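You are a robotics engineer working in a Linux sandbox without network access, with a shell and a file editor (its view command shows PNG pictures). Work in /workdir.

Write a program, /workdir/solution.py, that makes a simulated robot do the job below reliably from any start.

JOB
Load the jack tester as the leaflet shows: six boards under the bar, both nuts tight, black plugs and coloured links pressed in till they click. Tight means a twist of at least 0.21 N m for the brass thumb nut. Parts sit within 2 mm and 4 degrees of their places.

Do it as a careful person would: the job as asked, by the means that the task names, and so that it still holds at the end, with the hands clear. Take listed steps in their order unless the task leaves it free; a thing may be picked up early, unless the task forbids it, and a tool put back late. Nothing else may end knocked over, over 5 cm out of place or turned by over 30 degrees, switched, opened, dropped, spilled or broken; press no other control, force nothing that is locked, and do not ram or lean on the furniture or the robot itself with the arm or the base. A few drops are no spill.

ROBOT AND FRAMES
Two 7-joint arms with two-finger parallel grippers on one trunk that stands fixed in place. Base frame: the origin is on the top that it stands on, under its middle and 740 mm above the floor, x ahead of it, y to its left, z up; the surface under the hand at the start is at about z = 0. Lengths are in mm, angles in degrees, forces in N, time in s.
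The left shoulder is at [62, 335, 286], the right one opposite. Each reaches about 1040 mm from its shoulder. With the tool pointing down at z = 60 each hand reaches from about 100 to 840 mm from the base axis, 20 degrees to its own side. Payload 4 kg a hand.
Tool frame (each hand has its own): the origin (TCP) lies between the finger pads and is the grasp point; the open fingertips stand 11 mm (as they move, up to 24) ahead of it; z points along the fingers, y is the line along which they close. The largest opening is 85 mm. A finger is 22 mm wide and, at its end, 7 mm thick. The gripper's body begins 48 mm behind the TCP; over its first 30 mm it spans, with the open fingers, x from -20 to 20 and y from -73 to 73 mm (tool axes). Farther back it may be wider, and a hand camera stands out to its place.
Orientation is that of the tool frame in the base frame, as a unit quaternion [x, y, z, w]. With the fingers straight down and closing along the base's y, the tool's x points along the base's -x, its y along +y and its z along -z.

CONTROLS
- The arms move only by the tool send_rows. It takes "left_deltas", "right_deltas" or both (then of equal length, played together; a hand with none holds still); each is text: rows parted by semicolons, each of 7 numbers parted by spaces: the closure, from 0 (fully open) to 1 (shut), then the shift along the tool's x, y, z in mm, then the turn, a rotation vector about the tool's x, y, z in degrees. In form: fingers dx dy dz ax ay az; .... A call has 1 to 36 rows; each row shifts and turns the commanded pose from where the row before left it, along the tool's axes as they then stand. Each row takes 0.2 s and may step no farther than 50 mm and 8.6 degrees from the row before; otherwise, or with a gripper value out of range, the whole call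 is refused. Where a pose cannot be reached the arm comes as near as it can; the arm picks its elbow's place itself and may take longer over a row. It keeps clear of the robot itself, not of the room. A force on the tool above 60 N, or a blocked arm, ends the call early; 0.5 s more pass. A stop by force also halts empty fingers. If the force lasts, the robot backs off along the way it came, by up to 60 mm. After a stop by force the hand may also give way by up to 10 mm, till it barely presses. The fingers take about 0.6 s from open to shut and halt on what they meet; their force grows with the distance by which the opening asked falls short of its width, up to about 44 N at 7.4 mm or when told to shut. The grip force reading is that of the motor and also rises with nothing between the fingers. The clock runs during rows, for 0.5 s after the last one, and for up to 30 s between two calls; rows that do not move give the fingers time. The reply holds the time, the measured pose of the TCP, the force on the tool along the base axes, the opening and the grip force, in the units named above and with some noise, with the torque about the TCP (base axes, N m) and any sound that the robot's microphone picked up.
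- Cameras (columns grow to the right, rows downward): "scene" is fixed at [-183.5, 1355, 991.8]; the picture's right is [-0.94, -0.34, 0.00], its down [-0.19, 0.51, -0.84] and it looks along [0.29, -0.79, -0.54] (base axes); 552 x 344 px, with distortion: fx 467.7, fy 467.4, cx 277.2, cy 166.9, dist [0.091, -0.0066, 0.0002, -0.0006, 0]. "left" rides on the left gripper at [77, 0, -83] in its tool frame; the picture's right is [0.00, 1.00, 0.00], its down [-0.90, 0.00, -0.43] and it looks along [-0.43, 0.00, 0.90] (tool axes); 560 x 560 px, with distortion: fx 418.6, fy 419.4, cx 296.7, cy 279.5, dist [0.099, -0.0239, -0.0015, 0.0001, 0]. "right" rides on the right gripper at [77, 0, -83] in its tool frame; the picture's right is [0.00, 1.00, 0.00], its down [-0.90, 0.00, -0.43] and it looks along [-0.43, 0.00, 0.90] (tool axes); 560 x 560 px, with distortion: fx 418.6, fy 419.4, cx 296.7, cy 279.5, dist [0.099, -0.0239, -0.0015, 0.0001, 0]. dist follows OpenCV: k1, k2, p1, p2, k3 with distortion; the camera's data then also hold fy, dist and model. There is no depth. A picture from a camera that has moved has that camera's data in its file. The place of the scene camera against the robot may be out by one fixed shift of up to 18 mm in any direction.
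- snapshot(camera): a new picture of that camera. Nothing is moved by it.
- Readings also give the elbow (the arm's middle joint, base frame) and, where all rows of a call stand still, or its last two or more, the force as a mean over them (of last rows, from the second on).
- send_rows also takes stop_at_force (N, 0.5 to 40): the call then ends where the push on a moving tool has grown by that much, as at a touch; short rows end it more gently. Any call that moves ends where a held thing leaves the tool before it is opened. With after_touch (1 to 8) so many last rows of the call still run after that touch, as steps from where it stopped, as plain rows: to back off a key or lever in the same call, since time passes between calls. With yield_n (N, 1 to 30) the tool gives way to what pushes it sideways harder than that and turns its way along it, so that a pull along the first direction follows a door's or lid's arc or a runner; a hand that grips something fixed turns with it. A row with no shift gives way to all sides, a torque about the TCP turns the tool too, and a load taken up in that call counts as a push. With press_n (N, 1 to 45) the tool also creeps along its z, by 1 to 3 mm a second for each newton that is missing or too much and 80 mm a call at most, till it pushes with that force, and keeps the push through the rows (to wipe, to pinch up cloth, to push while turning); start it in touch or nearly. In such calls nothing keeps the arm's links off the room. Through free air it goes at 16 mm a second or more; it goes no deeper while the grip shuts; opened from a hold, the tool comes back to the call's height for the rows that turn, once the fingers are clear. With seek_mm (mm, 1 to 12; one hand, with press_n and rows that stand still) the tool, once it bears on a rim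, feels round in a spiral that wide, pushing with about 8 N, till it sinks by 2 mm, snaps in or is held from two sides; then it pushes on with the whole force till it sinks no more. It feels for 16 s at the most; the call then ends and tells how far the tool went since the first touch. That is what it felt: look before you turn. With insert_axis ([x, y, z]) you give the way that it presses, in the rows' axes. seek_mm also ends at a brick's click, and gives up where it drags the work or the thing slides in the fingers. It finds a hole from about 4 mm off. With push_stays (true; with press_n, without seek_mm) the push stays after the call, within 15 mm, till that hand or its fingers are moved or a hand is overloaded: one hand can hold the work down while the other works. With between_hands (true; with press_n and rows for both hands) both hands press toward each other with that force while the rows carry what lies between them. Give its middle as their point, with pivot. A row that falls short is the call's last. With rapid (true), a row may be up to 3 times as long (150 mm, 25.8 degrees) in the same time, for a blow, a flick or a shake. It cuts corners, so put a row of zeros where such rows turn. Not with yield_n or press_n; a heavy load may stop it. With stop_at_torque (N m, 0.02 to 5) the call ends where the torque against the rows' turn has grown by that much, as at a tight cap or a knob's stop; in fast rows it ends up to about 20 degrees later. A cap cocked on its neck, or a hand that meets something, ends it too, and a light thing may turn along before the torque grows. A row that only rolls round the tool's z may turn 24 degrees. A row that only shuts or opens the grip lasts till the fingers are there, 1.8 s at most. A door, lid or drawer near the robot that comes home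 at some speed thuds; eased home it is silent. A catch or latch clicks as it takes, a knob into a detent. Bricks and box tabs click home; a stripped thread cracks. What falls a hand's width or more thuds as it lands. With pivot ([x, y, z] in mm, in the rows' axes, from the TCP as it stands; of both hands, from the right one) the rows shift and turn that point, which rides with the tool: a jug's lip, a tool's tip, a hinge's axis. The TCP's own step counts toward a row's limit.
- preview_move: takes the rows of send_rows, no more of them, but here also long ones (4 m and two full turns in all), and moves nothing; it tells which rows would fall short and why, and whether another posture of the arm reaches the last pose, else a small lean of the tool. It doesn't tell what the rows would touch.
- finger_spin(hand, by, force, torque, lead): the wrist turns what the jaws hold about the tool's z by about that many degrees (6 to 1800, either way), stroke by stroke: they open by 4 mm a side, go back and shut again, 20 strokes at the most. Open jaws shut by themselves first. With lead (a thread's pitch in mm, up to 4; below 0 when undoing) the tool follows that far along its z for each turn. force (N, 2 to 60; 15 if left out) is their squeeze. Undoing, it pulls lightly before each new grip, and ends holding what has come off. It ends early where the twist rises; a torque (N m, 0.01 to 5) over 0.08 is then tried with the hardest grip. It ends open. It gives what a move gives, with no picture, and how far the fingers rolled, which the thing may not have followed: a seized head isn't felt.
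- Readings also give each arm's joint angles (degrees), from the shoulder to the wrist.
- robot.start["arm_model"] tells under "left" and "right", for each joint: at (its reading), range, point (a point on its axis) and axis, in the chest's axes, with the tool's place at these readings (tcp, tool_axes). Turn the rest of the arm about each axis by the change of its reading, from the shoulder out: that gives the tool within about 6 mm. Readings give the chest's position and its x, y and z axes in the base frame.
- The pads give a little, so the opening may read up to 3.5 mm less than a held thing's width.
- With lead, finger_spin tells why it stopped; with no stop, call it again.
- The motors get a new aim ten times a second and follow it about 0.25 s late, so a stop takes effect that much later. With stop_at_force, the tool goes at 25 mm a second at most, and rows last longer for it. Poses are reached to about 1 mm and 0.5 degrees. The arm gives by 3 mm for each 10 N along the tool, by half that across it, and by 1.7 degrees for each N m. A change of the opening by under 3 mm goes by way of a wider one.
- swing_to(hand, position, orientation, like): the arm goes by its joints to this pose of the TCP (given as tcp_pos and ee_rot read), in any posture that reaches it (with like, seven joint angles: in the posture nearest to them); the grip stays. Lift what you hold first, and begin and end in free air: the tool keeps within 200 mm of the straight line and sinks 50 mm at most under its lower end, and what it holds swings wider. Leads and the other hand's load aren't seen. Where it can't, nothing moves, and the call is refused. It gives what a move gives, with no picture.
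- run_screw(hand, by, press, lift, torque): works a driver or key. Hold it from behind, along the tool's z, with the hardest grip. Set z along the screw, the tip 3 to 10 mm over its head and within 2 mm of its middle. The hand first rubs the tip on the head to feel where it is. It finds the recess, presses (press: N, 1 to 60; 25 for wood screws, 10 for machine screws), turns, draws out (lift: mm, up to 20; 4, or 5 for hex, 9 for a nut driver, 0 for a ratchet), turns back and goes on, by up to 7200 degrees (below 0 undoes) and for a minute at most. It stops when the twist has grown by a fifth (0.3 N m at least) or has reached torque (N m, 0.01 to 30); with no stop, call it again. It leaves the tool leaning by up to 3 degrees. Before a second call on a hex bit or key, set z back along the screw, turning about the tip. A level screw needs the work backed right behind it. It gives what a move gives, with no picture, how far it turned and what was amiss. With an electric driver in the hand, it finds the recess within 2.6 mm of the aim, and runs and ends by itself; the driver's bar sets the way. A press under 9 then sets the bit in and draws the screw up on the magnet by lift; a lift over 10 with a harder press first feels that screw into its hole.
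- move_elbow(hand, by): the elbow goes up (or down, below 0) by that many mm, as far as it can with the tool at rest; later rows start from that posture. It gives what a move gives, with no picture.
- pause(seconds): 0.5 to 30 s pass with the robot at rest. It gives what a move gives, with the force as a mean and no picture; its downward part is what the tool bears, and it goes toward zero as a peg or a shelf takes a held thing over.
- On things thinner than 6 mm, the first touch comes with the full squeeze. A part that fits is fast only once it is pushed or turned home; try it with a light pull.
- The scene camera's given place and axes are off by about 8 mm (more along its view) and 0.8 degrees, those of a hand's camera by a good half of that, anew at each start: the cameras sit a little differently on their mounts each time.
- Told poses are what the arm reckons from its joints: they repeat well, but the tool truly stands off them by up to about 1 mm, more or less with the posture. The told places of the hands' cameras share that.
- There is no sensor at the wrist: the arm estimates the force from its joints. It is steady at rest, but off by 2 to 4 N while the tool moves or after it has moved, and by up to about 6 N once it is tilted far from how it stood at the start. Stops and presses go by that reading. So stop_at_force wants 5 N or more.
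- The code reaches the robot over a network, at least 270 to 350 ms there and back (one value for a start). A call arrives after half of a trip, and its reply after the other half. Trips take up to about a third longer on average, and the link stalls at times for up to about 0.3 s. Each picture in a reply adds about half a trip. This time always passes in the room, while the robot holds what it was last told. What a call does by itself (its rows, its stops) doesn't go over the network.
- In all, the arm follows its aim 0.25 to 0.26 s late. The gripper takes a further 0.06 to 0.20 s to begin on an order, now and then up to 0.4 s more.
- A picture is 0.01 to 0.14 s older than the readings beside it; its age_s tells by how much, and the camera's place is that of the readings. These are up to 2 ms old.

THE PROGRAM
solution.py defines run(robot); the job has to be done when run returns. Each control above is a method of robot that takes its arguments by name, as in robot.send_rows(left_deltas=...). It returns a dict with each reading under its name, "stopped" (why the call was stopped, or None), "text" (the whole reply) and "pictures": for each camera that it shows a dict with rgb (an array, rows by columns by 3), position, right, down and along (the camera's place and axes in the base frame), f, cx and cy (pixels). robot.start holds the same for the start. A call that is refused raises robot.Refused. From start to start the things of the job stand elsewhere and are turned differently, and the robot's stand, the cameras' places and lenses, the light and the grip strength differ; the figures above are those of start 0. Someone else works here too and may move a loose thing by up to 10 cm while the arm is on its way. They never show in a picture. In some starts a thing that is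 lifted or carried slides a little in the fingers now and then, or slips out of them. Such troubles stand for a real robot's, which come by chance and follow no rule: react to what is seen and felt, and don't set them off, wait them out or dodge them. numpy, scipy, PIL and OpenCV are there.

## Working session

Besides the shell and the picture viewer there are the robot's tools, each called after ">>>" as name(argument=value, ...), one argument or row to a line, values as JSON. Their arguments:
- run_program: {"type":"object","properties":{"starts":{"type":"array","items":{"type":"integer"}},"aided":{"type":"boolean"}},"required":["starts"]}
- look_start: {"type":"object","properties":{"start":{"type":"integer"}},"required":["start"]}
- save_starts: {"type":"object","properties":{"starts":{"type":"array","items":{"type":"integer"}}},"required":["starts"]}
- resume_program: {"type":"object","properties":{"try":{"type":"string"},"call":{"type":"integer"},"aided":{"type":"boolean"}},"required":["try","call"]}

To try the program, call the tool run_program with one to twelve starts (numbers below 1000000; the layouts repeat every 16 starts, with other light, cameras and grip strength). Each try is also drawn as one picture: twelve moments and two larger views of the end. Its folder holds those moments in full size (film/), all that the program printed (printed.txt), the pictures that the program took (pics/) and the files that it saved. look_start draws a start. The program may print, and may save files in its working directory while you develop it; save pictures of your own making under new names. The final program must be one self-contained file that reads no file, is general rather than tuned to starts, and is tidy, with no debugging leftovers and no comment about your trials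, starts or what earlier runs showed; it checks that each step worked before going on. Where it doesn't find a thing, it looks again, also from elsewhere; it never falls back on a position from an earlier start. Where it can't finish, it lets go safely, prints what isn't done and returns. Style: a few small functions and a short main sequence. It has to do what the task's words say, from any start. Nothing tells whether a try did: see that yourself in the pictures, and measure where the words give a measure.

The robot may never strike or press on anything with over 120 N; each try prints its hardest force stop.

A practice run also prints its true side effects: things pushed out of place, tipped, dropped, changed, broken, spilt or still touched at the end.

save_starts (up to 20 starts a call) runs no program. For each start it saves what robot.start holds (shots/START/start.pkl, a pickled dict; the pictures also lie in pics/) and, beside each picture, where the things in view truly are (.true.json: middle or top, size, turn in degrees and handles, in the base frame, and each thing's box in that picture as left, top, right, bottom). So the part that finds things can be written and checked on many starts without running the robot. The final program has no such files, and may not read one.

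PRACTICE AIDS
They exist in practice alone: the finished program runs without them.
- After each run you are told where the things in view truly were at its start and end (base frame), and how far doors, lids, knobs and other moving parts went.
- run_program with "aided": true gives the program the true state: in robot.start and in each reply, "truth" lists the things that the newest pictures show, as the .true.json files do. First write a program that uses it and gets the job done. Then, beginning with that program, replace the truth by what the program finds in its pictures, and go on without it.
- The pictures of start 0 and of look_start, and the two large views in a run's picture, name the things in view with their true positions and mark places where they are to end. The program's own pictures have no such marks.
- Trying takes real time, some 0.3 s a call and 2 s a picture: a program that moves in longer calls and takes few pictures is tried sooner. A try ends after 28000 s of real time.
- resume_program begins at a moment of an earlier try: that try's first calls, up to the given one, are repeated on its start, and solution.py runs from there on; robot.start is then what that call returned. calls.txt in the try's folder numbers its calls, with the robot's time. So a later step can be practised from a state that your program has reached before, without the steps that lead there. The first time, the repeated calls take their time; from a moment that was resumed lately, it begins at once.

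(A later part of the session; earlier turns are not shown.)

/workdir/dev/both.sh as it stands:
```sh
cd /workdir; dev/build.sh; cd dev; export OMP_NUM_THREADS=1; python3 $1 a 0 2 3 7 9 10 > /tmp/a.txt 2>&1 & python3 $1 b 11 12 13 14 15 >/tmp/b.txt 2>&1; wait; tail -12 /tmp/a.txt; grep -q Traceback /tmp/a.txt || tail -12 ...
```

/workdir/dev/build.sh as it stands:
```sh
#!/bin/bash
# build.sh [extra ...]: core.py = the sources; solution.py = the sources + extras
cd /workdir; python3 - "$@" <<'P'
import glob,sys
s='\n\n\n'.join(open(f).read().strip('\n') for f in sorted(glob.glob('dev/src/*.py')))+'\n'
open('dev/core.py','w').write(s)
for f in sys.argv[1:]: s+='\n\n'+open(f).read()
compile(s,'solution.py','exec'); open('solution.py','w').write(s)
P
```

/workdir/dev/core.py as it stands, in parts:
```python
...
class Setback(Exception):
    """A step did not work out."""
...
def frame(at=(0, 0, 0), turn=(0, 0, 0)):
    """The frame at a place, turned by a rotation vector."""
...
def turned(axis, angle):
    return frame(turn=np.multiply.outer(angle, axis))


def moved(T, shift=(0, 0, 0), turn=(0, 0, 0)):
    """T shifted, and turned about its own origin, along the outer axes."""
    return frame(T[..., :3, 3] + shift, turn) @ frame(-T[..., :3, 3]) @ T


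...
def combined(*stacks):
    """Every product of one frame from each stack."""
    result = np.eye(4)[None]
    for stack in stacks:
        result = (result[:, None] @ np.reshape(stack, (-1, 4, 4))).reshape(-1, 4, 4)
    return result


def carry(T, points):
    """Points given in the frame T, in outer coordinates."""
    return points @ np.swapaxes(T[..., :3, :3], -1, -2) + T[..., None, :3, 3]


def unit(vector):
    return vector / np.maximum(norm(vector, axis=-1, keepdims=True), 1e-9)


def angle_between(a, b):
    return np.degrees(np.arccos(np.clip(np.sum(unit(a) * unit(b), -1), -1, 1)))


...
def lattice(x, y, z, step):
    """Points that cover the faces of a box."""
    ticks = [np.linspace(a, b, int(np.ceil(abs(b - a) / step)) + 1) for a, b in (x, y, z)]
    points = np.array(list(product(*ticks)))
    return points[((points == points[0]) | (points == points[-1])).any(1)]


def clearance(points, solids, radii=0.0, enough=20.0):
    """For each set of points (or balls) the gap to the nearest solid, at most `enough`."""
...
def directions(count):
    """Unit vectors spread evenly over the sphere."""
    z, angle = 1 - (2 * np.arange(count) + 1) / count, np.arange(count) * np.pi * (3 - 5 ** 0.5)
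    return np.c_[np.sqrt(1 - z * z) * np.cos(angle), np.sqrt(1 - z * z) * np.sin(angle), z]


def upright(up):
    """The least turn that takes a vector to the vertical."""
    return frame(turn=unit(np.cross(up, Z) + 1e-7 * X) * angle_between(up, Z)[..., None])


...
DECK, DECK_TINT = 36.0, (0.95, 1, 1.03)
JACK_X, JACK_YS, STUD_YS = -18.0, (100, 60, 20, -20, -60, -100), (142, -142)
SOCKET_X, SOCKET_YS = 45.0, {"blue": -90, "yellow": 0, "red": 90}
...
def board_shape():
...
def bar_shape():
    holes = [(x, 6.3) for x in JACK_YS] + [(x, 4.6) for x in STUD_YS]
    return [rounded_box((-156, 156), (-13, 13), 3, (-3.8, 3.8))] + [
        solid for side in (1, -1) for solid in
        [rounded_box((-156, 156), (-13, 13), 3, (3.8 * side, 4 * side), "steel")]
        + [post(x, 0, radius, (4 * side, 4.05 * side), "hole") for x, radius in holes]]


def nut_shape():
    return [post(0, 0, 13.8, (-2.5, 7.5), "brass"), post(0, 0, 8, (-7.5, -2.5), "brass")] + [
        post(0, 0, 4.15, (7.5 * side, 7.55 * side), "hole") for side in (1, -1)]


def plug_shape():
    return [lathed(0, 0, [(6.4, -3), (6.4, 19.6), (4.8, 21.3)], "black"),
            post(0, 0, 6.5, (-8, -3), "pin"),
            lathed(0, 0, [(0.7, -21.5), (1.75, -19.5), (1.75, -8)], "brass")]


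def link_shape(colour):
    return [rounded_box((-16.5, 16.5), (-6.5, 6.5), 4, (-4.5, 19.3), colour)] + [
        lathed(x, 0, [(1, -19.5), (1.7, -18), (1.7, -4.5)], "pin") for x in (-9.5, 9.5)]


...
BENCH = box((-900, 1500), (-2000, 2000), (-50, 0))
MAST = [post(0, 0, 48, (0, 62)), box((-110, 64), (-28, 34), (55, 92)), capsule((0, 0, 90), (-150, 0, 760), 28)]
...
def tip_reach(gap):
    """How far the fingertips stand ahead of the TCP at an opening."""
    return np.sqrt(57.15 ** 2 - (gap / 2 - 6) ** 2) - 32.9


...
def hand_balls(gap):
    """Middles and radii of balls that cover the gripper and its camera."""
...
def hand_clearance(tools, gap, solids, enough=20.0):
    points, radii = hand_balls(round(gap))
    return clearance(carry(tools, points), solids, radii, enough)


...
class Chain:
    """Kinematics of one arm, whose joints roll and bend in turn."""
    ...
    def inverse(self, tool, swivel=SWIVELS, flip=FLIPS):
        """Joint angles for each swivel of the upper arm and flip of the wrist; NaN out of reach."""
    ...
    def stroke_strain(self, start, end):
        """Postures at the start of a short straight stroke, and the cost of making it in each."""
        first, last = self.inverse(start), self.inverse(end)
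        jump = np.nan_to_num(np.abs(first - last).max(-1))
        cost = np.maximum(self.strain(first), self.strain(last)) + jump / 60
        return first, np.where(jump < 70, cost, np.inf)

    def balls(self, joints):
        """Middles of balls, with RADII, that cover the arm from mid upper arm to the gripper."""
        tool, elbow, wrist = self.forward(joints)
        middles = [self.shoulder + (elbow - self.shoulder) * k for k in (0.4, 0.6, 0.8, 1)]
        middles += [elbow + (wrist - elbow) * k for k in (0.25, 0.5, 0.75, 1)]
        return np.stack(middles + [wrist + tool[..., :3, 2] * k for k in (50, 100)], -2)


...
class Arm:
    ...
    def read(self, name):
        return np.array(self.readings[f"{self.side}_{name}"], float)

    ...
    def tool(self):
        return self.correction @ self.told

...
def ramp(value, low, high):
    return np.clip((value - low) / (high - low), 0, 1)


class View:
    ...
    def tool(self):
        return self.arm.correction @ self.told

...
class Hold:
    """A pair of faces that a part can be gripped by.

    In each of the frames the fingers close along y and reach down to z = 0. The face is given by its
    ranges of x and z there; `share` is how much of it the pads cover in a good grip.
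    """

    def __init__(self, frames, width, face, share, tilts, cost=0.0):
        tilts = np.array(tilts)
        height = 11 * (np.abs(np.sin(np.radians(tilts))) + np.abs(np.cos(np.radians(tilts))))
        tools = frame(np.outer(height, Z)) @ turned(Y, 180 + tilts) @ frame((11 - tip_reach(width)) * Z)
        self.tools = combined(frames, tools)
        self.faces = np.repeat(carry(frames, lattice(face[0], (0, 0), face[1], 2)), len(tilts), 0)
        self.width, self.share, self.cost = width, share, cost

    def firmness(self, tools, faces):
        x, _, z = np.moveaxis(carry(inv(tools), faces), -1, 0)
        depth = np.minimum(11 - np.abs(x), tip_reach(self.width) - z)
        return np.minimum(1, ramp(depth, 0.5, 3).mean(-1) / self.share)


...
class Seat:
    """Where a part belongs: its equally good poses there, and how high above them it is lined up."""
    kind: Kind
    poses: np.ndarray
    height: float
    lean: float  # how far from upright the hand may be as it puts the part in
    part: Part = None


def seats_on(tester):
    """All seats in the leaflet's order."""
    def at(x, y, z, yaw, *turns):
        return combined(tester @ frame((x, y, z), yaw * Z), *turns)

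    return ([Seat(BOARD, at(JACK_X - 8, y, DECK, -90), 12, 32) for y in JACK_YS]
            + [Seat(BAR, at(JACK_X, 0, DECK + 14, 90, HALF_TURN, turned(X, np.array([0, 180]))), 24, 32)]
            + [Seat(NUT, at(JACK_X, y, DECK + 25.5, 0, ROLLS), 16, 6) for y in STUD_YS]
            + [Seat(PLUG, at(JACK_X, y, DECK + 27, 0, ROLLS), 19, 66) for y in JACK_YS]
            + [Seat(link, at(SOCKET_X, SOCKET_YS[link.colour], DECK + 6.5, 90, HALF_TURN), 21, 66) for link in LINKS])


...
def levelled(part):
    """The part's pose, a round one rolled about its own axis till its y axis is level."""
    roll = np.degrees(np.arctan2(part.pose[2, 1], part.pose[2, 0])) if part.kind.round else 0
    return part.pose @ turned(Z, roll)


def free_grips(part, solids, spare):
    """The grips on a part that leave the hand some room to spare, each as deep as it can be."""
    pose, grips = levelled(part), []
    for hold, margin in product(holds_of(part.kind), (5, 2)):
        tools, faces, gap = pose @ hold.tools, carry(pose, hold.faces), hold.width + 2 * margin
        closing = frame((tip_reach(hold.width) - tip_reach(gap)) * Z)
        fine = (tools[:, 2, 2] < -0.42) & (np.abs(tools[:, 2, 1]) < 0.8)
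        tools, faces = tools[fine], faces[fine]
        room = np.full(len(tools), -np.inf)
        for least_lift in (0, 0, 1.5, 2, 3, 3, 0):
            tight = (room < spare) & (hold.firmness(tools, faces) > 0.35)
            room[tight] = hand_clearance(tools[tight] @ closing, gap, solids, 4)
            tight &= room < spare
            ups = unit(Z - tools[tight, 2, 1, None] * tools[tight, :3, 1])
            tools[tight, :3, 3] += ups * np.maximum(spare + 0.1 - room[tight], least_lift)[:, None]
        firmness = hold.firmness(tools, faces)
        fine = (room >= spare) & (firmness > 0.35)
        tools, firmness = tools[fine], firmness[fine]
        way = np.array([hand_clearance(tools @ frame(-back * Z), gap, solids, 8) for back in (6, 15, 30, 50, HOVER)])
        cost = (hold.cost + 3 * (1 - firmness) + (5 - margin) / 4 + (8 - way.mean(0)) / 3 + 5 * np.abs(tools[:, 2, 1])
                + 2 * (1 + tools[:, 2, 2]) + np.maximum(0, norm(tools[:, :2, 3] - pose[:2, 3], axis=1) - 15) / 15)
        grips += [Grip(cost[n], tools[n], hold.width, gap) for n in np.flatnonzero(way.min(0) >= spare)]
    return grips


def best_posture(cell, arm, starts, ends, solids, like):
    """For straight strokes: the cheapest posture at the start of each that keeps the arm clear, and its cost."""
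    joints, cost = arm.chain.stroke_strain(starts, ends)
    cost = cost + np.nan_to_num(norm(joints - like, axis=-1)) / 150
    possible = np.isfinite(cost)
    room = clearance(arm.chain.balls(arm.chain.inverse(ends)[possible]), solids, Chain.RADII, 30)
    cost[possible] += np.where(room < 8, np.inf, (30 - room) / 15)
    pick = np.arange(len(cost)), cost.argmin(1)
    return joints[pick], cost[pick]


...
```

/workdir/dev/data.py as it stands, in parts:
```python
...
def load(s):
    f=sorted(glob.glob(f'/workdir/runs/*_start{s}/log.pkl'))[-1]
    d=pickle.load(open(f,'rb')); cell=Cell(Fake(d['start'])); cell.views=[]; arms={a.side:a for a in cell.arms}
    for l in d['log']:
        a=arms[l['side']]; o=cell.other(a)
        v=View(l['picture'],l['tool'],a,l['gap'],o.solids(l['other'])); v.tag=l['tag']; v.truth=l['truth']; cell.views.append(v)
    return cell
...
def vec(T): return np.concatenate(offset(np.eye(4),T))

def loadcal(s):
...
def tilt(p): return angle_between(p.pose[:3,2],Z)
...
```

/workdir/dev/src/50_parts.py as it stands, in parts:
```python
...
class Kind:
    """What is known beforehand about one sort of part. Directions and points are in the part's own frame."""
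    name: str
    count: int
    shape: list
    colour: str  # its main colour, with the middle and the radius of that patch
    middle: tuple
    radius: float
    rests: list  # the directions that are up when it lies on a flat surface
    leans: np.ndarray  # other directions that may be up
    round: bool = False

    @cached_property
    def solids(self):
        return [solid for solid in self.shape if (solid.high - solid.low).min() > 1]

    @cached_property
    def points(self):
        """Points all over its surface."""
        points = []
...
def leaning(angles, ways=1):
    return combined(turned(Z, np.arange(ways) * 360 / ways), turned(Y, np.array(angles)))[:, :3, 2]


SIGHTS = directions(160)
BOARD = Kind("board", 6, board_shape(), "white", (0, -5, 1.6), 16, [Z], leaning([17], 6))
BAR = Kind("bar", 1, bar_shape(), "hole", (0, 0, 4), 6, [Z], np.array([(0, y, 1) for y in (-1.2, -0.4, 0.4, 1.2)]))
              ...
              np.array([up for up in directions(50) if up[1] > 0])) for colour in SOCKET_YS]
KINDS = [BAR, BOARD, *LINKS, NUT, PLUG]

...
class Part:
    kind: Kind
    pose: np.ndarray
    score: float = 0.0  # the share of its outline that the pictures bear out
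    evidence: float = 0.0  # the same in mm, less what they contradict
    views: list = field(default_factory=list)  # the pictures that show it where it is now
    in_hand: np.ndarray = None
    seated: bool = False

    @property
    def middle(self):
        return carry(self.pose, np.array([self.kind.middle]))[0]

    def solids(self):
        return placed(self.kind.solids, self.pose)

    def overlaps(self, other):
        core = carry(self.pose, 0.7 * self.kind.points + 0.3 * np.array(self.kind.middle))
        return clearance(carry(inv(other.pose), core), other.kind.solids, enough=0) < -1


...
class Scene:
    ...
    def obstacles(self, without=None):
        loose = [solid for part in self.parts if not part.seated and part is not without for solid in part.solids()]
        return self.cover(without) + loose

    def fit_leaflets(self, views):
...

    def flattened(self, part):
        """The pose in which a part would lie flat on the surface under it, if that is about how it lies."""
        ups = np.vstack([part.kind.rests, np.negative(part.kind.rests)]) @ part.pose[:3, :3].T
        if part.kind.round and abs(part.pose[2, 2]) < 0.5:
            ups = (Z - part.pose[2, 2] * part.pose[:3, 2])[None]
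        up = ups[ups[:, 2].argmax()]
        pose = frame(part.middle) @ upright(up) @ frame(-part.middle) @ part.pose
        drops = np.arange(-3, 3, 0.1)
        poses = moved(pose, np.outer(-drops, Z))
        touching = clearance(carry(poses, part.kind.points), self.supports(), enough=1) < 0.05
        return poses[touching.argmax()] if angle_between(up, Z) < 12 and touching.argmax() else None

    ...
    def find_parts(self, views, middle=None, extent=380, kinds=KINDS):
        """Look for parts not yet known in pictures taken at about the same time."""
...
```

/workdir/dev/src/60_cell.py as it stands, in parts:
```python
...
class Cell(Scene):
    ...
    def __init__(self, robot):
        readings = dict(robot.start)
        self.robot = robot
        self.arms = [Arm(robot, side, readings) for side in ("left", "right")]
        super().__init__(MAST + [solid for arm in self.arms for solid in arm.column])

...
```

View /workdir/view/a.jpg

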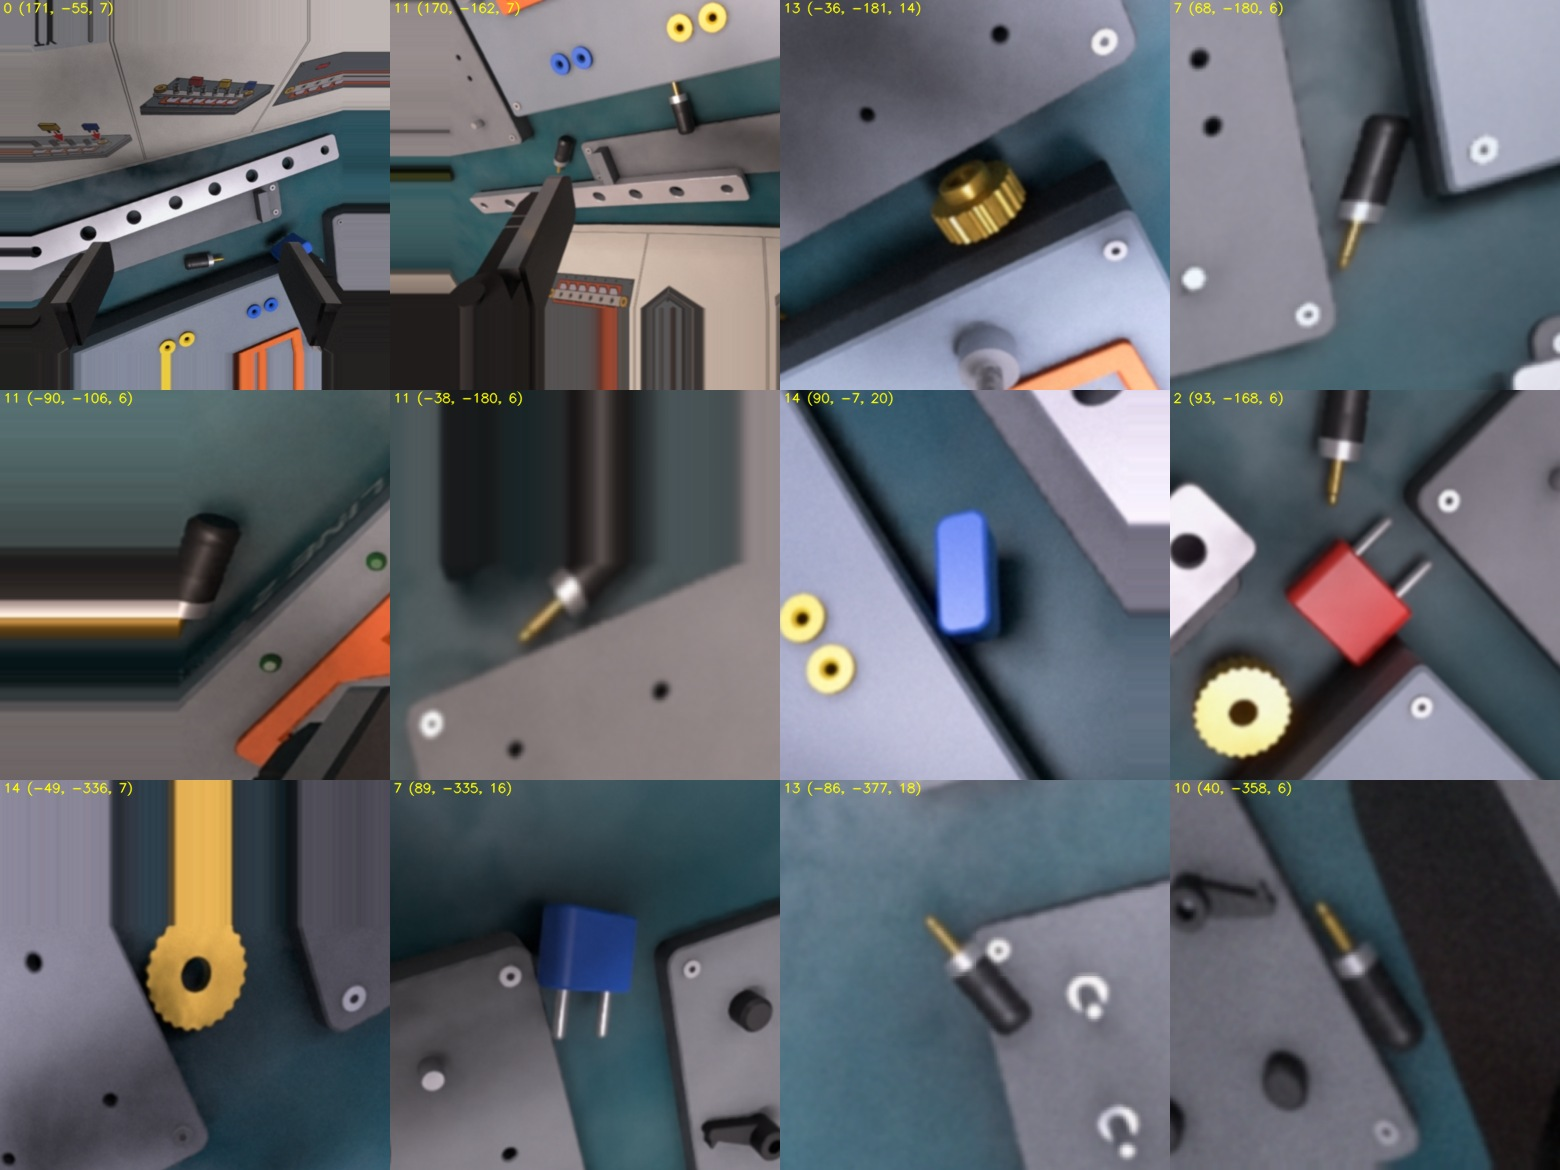

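```bash
cd /workdir/dev && cat > src/70_plan.py <<'E'
# ---------------------------------------------------------------- planning grips

HOVER = 70.0
MOST_LEAN = 66.0
ROLLS, HALF_TURN = turned(Z, np.arange(0, 360, 15)), turned(Z, np.array([0, 180]))
ALL_TILTS = np.arange(-165, 181, 15)
SKEWS = list(product((0, -6, 6, -11, 11), (0, -12, 12, -24, 24), (0, -12, 12, -24, 24)))  # shift, lean and twist of a grip


class Hold:
    """A pair of faces that a part can be gripped by.

    In each of the frames the fingers close along y and reach down to z = 0. The face is given by its
    ranges of x and z there; `share` is how much of it the pads cover in a good grip.
    """

    def __init__(self, frames, width, face, share, tilts, cost=0.0):
        tilts = np.array(tilts)
        height = 11 * (np.abs(np.sin(np.radians(tilts))) + np.abs(np.cos(np.radians(tilts))))
        tools = frame(np.outer(height, Z)) @ turned(Y, 180 + tilts) @ frame((11 - tip_reach(width)) * Z)
        self.tools = combined(frames, tools)
        self.faces = np.repeat(carry(frames, lattice(face[0], (0, 0), face[1], 2)), len(tilts), 0)
        self.width, self.share, self.cost = width, share, cost

    def firmness(self, tools, faces):
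        x, _, z = np.moveaxis(carry(inv(tools), faces), -1, 0)
        depth = np.minimum(11 - np.abs(x), tip_reach(self.width) - z)
        return np.minimum(1, ramp(depth, 0.5, 3).mean(-1) / self.share)


@lru_cache(maxsize=None)
def holds_of(kind):
    """Those that cost 5 or more are only good for laying the part down elsewhere."""
    sideways, endways = turned(Z, 90), turned(X, 90)
    if kind is BOARD:
        return [Hold(combined(frame((0, 8, 10.9)), ROLLS), 11, ((0, 0), (0, 7)), 0.65, [0, -15, 15, -30, 30]),
                Hold(combined(frame((0, 4, -9)), sideways, HALF_TURN), 30, ((-17, 17), (10, 10)), 0.4, ALL_TILTS, 5)]
    if kind is BAR:
        frames = combined(turned(X, np.array([0, 180])), frame([(x, 0, -6) for x in (0, -20, 20)]), HALF_TURN)
        return [Hold(frames, 26, ((-20, 20), (2, 10)), 0.3, [0, -15, 15, -30, 30]),
                Hold(combined(HALF_TURN, endways, frame(-4 * Z), HALF_TURN), 8, ((-20, 20), (0, 17)), 0.3, [0, -30, 30], 5)]
    if kind is NUT:
        return [Hold(combined(frame(-3 * Z), ROLLS), 28, ((0, 0), (1, 10)), 0.7, ALL_TILTS),
                Hold(combined(ROLLS, endways, frame(-6 * Z), HALF_TURN), 15, ((-6, 6), (0, 12)), 0.5, [0], 5)]
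    if kind is PLUG:
        return [Hold(combined(frame(-5 * Z), ROLLS), 13, ((0, 0), (-2, 24)), 0.5, ALL_TILTS),
                Hold(combined(ROLLS, endways, frame(-5 * Z), HALF_TURN), 43, ((0, 0), (5, 5)), 1, [0], 6)]
    return [Hold(HALF_TURN, 13, ((-12, 12), (0, 19)), 0.4, ALL_TILTS),
            Hold(combined(sideways, HALF_TURN), 33, ((-2, 2), (0, 19)), 0.5, ALL_TILTS, 1),
            Hold(combined(HALF_TURN, endways, frame(-5 * Z), HALF_TURN), 39, ((-8, 8), (5, 5)), 1, [0], 6)]


@dataclass(eq=False)
class Seat:
    """Where a part belongs: its equally good poses there, and how high above them it is lined up."""
    kind: Kind
    poses: np.ndarray
    height: float
    lean: float  # how far from upright the hand may be as it puts the part in
    part: Part = None

    def misfit(self, pose):
        """How far a pose is off the seat: sideways, in height and in angle."""
        shift = pose[:3, 3] - self.poses[0, :3, 3]
        axes = [2] if self.kind.round else [0, 2]
        angles = np.max([angle_between(self.poses[:, :3, n], pose[:3, n]) for n in axes], 0)
        return np.array([norm(shift[:2]), abs(shift[2]), angles.min()])


def seats_on(tester):
    """All seats in the leaflet's order."""
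    def at(x, y, z, yaw, *turns):
        return combined(tester @ frame((x, y, z), yaw * Z), *turns)

    return ([Seat(BOARD, at(JACK_X - 8, y, DECK, -90), 9, 32) for y in JACK_YS]
            + [Seat(BAR, at(JACK_X, 0, DECK + 14, 90, HALF_TURN, turned(X, np.array([0, 180]))), 23, 32)]
            + [Seat(NUT, at(JACK_X, y, DECK + 25.5, 0, ROLLS), 14, 6) for y in STUD_YS]
            + [Seat(PLUG, at(JACK_X, y, DECK + 26.5, 0, ROLLS), 17, MOST_LEAN) for y in JACK_YS]
            + [Seat(link, at(SOCKET_X, SOCKET_YS[link.colour], DECK + 6.5, 90, HALF_TURN), 19, MOST_LEAN) for link in LINKS])


@dataclass(eq=False)
class Grip:
    cost: float
    tool: np.ndarray
    in_hand: np.ndarray  # the part's pose in the tool frame once the fingers have squared it up
    hold: Hold
    gap: float
    arm: Arm = None
    joints: np.ndarray = None  # the posture in which the hand hovers before it


def levelled(part):
    """The part's pose, a round one rolled about its own axis till its y axis is level."""
    roll = np.degrees(np.arctan2(part.pose[2, 1], part.pose[2, 0])) if part.kind.round else 0
    return part.pose @ turned(Z, roll)


def skew_cost(skew):
    return round(np.abs(skew) @ (1 / 6, 1 / 12, 1 / 12))


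def free_grips(part, solids, skew=(0, 0, 0), spare=1.2):
    """The grips on a part that leave the hand some room to spare, each as deep as it can be."""
    pose, grips, (shift, lean, twist) = levelled(part), [], skew
    for hold, margin in product(holds_of(part.kind), (5, 2)):
        gap = hold.width + 2 * margin + abs(twist) / 2.5 + abs(lean) / 6
        pinch = frame((tip_reach(hold.width) - 5) * Z)
        askew = pinch @ frame(turn=(lean, 0, twist)) @ inv(pinch)
        tools, faces = pose @ hold.tools @ frame(shift * X) @ askew, carry(pose, hold.faces)
        closing = frame((tip_reach(hold.width) - tip_reach(gap)) * Z)
        fine = (tools[:, 2, 2] < -0.42) & (np.abs(tools[:, 2, 1]) < 0.8)
        tools, faces = tools[fine], faces[fine]
        room = np.full(len(tools), -np.inf)
        for least_lift in (0, 0, 1.5, 2, 3, 3, 0):
            tight = (room < spare) & (hold.firmness(tools, faces) > 0.35)
            room[tight] = hand_clearance(tools[tight] @ closing, gap, solids, 4)
            tight &= room < spare
            ups = unit(Z - tools[tight, 2, 1, None] * tools[tight, :3, 1])
            tools[tight, :3, 3] += ups * np.maximum(spare + 0.1 - room[tight], least_lift)[:, None]
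        firmness = hold.firmness(tools, faces)
        fine = (room >= spare) & (firmness > 0.35)
        tools, firmness = tools[fine], firmness[fine]
        way = np.array([hand_clearance(tools @ frame(-back * Z), gap, solids, 8) for back in (6, 15, 30, 50, HOVER)])
        cost = (hold.cost + skew_cost(skew) + 3 * (1 - firmness) + (5 - margin) / 4 + (8 - way.mean(0)) / 3
                + 5 * np.abs(tools[:, 2, 1]) + 2 * (1 + tools[:, 2, 2])
                + np.maximum(0, norm(tools[:, :2, 3] - pose[:2, 3], axis=1) - 15) / 15)
        grips += [Grip(cost[n], tools[n], askew @ inv(tools[n]) @ part.pose, hold, gap)
                  for n in np.flatnonzero(way.min(0) >= spare)]
    return grips


def best_posture(arm, starts, ends, solids, like):
    """For straight strokes: the cheapest posture at the start of each that keeps the arm clear, and its cost."""
    joints, cost = arm.chain.stroke_strain(starts, ends)
    cost = cost + np.nan_to_num(norm(joints - like, axis=-1)) / 150
    possible = np.isfinite(cost)
    room = clearance(arm.chain.balls(arm.chain.inverse(ends)[possible]), solids, Chain.RADII, 30)
    cost[possible] += np.where(room < 8, np.inf, (30 - room) / 15)
    pick = np.arange(len(cost)), cost.argmin(1)
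    return joints[pick], cost[pick]


def reachable(cell, grips, solids):
    """The grips that an arm can make, the cheapest first; those like one that has failed cost more."""
    options, tools = [], np.array([grip.tool for grip in grips]).reshape(-1, 4, 4)
    for arm in cell.arms if grips else []:
        joints, cost = best_posture(arm, tools @ frame(-HOVER * Z), tools, solids, arm.joints)
        for failed in cell.failed_grips:
            cost += 4 * ((norm((tools - failed)[:, :3, 3], axis=1) < 5) & (np.abs(tools[:, :3, 1] @ failed[:3, 1]) > 0.97))
        options += [replace(grip, cost=grip.cost + cost[n], arm=arm, joints=joints[n])
                    for n, grip in enumerate(grips) if np.isfinite(cost[n])]
    return sorted(options, key=lambda grip: grip.cost)


def placings(grip, poses, height, lean, solids):
    """The ways to lower a part, so gripped, into one of these poses: cost, pose and the posture above it."""
    tools, gap = poses @ inv(grip.in_hand), grip.hold.width + 8
    tools = tools[angle_between(tools[:, :3, 2], -Z) < lean]
    room = np.minimum(hand_clearance(tools, gap, solids, 8), hand_clearance(tools @ frame(-30 * Z), gap, solids, 8))
    tools, room = tools[room > 0.8], room[room > 0.8]
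    if not len(tools):
        return []
    joints, cost = best_posture(grip.arm, moved(tools, (height + 20) * Z), tools, solids, grip.joints)
    cost += (8 - room) / 8 + 3 * (1 + tools[:, 2, 2]) - tools[:, 2, 0]
    return [(cost[n], tools[n] @ grip.in_hand, joints[n]) for n in np.argsort(cost) if np.isfinite(cost[n])]


def seatings(grip, seat, solids):
    return placings(grip, seat.poses, seat.height, seat.lean, solids) if grip.hold.cost < 5 else []


def direct_grip(grips, seat, solids):
    """Which of these grips takes a part to its seat best, or None."""
    grips = [grip for grip in grips
             if angle_between((seat.poses @ inv(grip.in_hand))[:, :3, 2], -Z).min() < seat.lean]
    best, least = None, np.inf
    for n, grip in enumerate(grips[:80]):
        if grip.cost > least or (best and n > 25):
            break
        for cost, _, _ in seatings(grip, seat, solids)[:1]:
            if grip.cost + cost < least:
                best, least = grip, grip.cost + cost
    return best


def laying(kind, in_hand):
    """How to turn a held part to lay it on the bench, and the cost of what is then left to do."""
    options, back = [], -in_hand[2, :3]
    for up, tipping, cost in kind.lays + [(back, 0, 20)]:
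        if kind.round and up[2] == 0:
            up = unit(back * (1, 1, 0) + 1e-6 * X)
        lean = angle_between(up, back)
        excess = max(0, lean - MOST_LEAN + 5)
        if excess <= tipping:
            up = turned(unit(np.cross(up, back)), excess)[:3, :3] @ up
            options.append((cost + lean / 40 + excess / 10 + 3 * abs(in_hand[1, :3] @ up), upright(up)))
    return min(options, key=lambda option: option[0])


def plan_grip(cell, part, seat, skewness=0):
    """The best grip on a part, askew only if it has to be, and whether it will do for seating the part."""
    solids, grips = cell.obstacles(part), []
    for level in range(skewness + 1):
        fresh = [grip for skew in SKEWS if skew_cost(skew) == level for grip in free_grips(part, solids, skew)]
        grips = sorted(grips + reachable(cell, fresh, solids), key=lambda grip: grip.cost)
        if grips and grips[0].cost < 9 + level:
            break
    direct = direct_grip(grips, seat, solids)
    if direct and direct.cost < grips[0].cost + 6:
        return direct, True
    return min(grips, key=lambda grip: grip.cost + laying(part.kind, grip.in_hand)[0], default=None), False


def plan_laying(cell, part, grip, seat):
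    """Where on the bare bench to lay a held part so that it can be gripped better: its pose and the posture above."""
    solids, attitude = cell.obstacles(part), laying(part.kind, grip.in_hand)[1]
    points, radii = hand_balls(grip.hold.width)
    lowest = min(carry(attitude, part.kind.points)[:, 2].min(),
                 (carry(attitude @ inv(grip.in_hand), points)[:, 2] - radii).min() - 1)
    spots = carry(cell.tester, np.array(list(product(range(-200, 141, 20), range(-360, 561, 20), [3.0]))))
    room = clearance(spots[:, None], [solid for solid in solids if solid is not BENCH], enough=75)
    worth = room / 10 - norm(spots - grip.arm.tool[:3, 3], axis=1) / 200
    fallback = None
    for _ in range(8):
        spot = spots[worth.argmax()]
        worth[norm(spots - spot, axis=1) < 70] = -np.inf
        poses = combined(frame((*spot[:2], -lowest)), ROLLS[::2], attitude)
        for _, pose, joints in placings(grip, poses, 25, MOST_LEAN, solids):
            fallback = fallback or (pose, joints)
            laid = Part(part.kind, cell.flattened(Part(part.kind, pose), 40, 20))
            if laid.pose is not None and direct_grip(reachable(cell, free_grips(laid, solids), solids), seat, solids):
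                return pose, joints
    if not fallback:
        raise Setback(f"no place to lay the {part.kind.name} down")
    return fallback
E
python3 - <<'E'
import re
p='/workdir/dev/src/50_parts.py'; s=open(p).read()
s=s.replace('''    leans: np.ndarray  # other directions that may be up
''','''    leans: np.ndarray  # other directions that may be up
    lays: list  # how it may be laid down: the direction that is up, how far off that it may be let go, and a cost
''')
a=s.index('BOARD = Kind('); b=s.index('KINDS = [')
s=s[:a]+'''BOARD = Kind("board", 6, board_shape(), "white", (0, -5, 1.6), 16, [Z], leaning([17], 6), [(Z, 35, 0)])
BAR = Kind("bar", 1, bar_shape(), "hole", (0, 0, 4), 6, [Z], np.array([(0, y, 1) for y in (-1.2, -0.4, 0.4, 1.2)]),
           [(Z, 45, 0), (-Z, 45, 0)])
NUT = Kind("nut", 2, nut_shape(), "brass", (0, 0, 0), 13, [Z, X], leaning([15, 30, 45, 60, 75]),
           [(Z, 30, 0), (X, 5, 6)], True)
PLUG = Kind("plug", 6, plug_shape(), "black", (0, 0, 9), 8, [Z, X], leaning([15, 30, 45, 60, 75, 105, 125]),
            [(X, 30, 0)], True)
LINKS = [Kind(f"{colour} link", 1, link_shape(colour), colour, (0, 0, 7.4), 12, [Z, Y, -Z, X],
              np.array([up for up in directions(50) if up[1] > 0]),
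              [(Y, 30, 0), (-Y, 30, 0), (X, 15, 0), (-X, 15, 0), (Z, 0, 0)]) for colour in SOCKET_YS]
'''+s[b:]
s=s.replace('''    def flattened(self, part):''','''    def flattened(self, part, within=12, depth=3):''')
s=s.replace("drops = np.arange(-3, 3, 0.1)","drops = np.arange(-3, depth, 0.1)").replace("if angle_between(up, Z) < 12 and","if angle_between(up, Z) < within and")
s=s.replace("    in_hand: np.ndarray = None\n","")
open(p,'w').write(s)
p='/workdir/dev/src/60_cell.py'; s=open(p).read()
s=s.replace('''        super().__init__(MAST''','''        self.failed_grips = []
        super().__init__(MAST''')
open(p,'w').write(s)
E
cat > t_plan.py <<'E'
from data import *
import os
for s in map(int,sys.argv[2:]):
    cell=loadcal(s); cell.fit_leaflets([v for v in cell.views if v.tag!='close'])
    f=f'/tmp/parts{s}.pkl'; K={k.name:k for k in KINDS}
    if not os.path.exists(f):
        cell.find_parts(cell.views[::-1]); pickle.dump([(p.kind.name,p.pose,p.score) for p in cell.parts],open(f,'wb'))
    cell.parts=[Part(K[n],P,sc) for n,P,sc in pickle.load(open(f,'rb'))]
    seats=seats_on(cell.tester); o=[]; t0=time.time()
    for seat in seats:
        c=[p for p in cell.parts if p.kind is seat.kind and not p.seated]
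        if not c: o.append(seat.kind.name[:2]+'?'); cell.parts.append(Part(seat.kind,seat.poses[0],seated=True)); continue
        p=max(c,key=lambda p:p.score); g,d=plan_grip(cell,p,seat,4)
        rel=lambda P:(P-cell.tester)[:3,3].round().astype(int).tolist()
        if not g: o.append(f"[NONE {p.kind.name[:3]} {rel(p.pose)}]")
        else:
            sk=vec(g.in_hand@inv(p.pose)@g.tool)[[3,5]].round()
            if not d or g.cost>8 or sk.any():
                t=f"[{p.kind.name[:3]} {rel(p.pose)} w{g.hold.width} c{g.cost:.0f} {sk if sk.any() else ''}"
                if not d:
                    try:
                        Q,j=plan_laying(cell,p,g,seat); p.pose=cell.flattened(Part(p.kind,Q),40,20); t+=f"->{rel(Q)} t{tilt(Part(p.kind,Q)):.0f} {'' if p.pose is not None and plan_grip(cell,p,seat)[1] else 'NODIRECT'}"
                    except Setback as e: t+=str(e)
                o.append(t.replace(', ',',')+']')
        p.pose=seat.poses[0]; p.seated=True
    print(s,'%.0fs'%(time.time()-t0),*o)
E
time bash both.sh t_plan.py 2>&1 | cut -c1-520
```

```text
0 2s [bar [171,-55,7] w26 c4 [12. -0.]] [nut [-110,-199,14] w28 c2 ->[-160,100,8] t0 ] [plu [-97,-102,7] w13 c2 ->[-160,100,6] t90 ] [plu [98,-49,7] w43 c7 ->[-160,100,6] t90 ] [plu [-226,-42,7] w13 c3 ->[-160,100,6] t90 ]
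2 2s [plu [121,-337,6] w13 c1 ->[-160,60,6] t90 ] [plu [-37,-345,6] w43 c7 ->[80,400,6] t90 ] [plu [217,-270,7] w13 c1 ->[-180,-200,6] t90 ] [red [93,-168,6] w33 c6 [ -0. -12.]->[-160,-120,6] t90 ]
3 2s [plu [-113,-98,7] w13 c1 ->[140,400,6] t90 ]
7 3s [nut [-135,-331,7] w28 c2 ->[120,400,8] t0 ] [plu [68,-180,6] w43 c10 [  0. -24.]->[120,400,6] t90 ] [plu [-155,36,6] w13 c1 ->[120,400,6] t90 ] [plu [-185,-94,6] w13 c1 ->[120,400,6] t90 ] [plu [181,-65,7] w13 c2 ->[120,400,6] t90 ] [blu [89,-335,16] w39 c8 ->[-160,-40,6] t90 ]
9 2s bo? [plu [268,-293,8] w13 c2 ->[-160,60,7] t90 ] [plu [-240,-121,7] w13 c3 ->[140,400,6] t90 ] [yel [-118,-242,8] w33 c6 [ 0. 12.]->[140,400,7] t90 ]
10 4s [plu [-130,-132,6] w13 c1 ->[100,400,6] t90 ] [plu [-60,-344,6] w13 c2 ->[100,400,6] t90 ] [NONE plu [40, -358, 6]]
11 4s [bar [170,-162,7] w26 c2 [-12.   0.]] [plu [-90,-106,6] w43 c9 [ 0. 12.]->[-160,-360,6] t90 ] [plu [127,-168,6] w13 c4 ->[-160,120,6] t90 ] [plu [-38,-180,6] w43 c10 [ 0. 24.]->[40,400,6] t90 ] [red [-122,-234,9] w33 c2 ->[-180,-180,7] t90 ]
12 2s [nut [-116,-220,7] w28 c2 ->[140,400,8] t0 ] [plu [-122,13,6] w13 c1 ->[140,400,6] t90 ] [plu [137,-248,7] w13 c1 ->[-180,280,6] t90 ] [plu [178,1,6] w43 c8 ->[140,400,6] t90 NODIRECT]
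13 2s [nut [-36,-181,14] w28 c3 ->[-180,-360,14] t29 ] [plu [301,-201,5] w13 c3 ->[-160,120,6] t90 ] [plu [195,-324,7] w13 c0 ->[-180,-360,6] t90 ] [plu [-204,-230,6] w13 c1 ->[-180,-280,6] t90 ]
14 6s bo? [nut [-106,-276,11] w28 c0 ->[-180,-360,8] t0 NODIRECT] [nut [-49,-336,7] w28 c3 ->[-180,-360,8] t0 NODIRECT] [plu [68,-177,6] w43 c7 ->[-200,300,6] t90 ] [plu [-253,-272,6] w13 c1 ->[-180,-360,6] t90 ] [blu [90,-7,20] w33 c5 [12.  0.]]
15 2s [nut [117,-293,10] w28 c1 ->[-200,80,8] t0 ] [plu [-116,-266,6] w13 c5 ->[140,400,6] t90 ] [plu [128,-194,6] w13 c1 ->[-160,80,6] t90 ] [plu [-190,-82,8] w13 c1 ->[140,400,7] t90 ]
real	0m17.548s
user	0m32.684s
sys	0m0.846s
```

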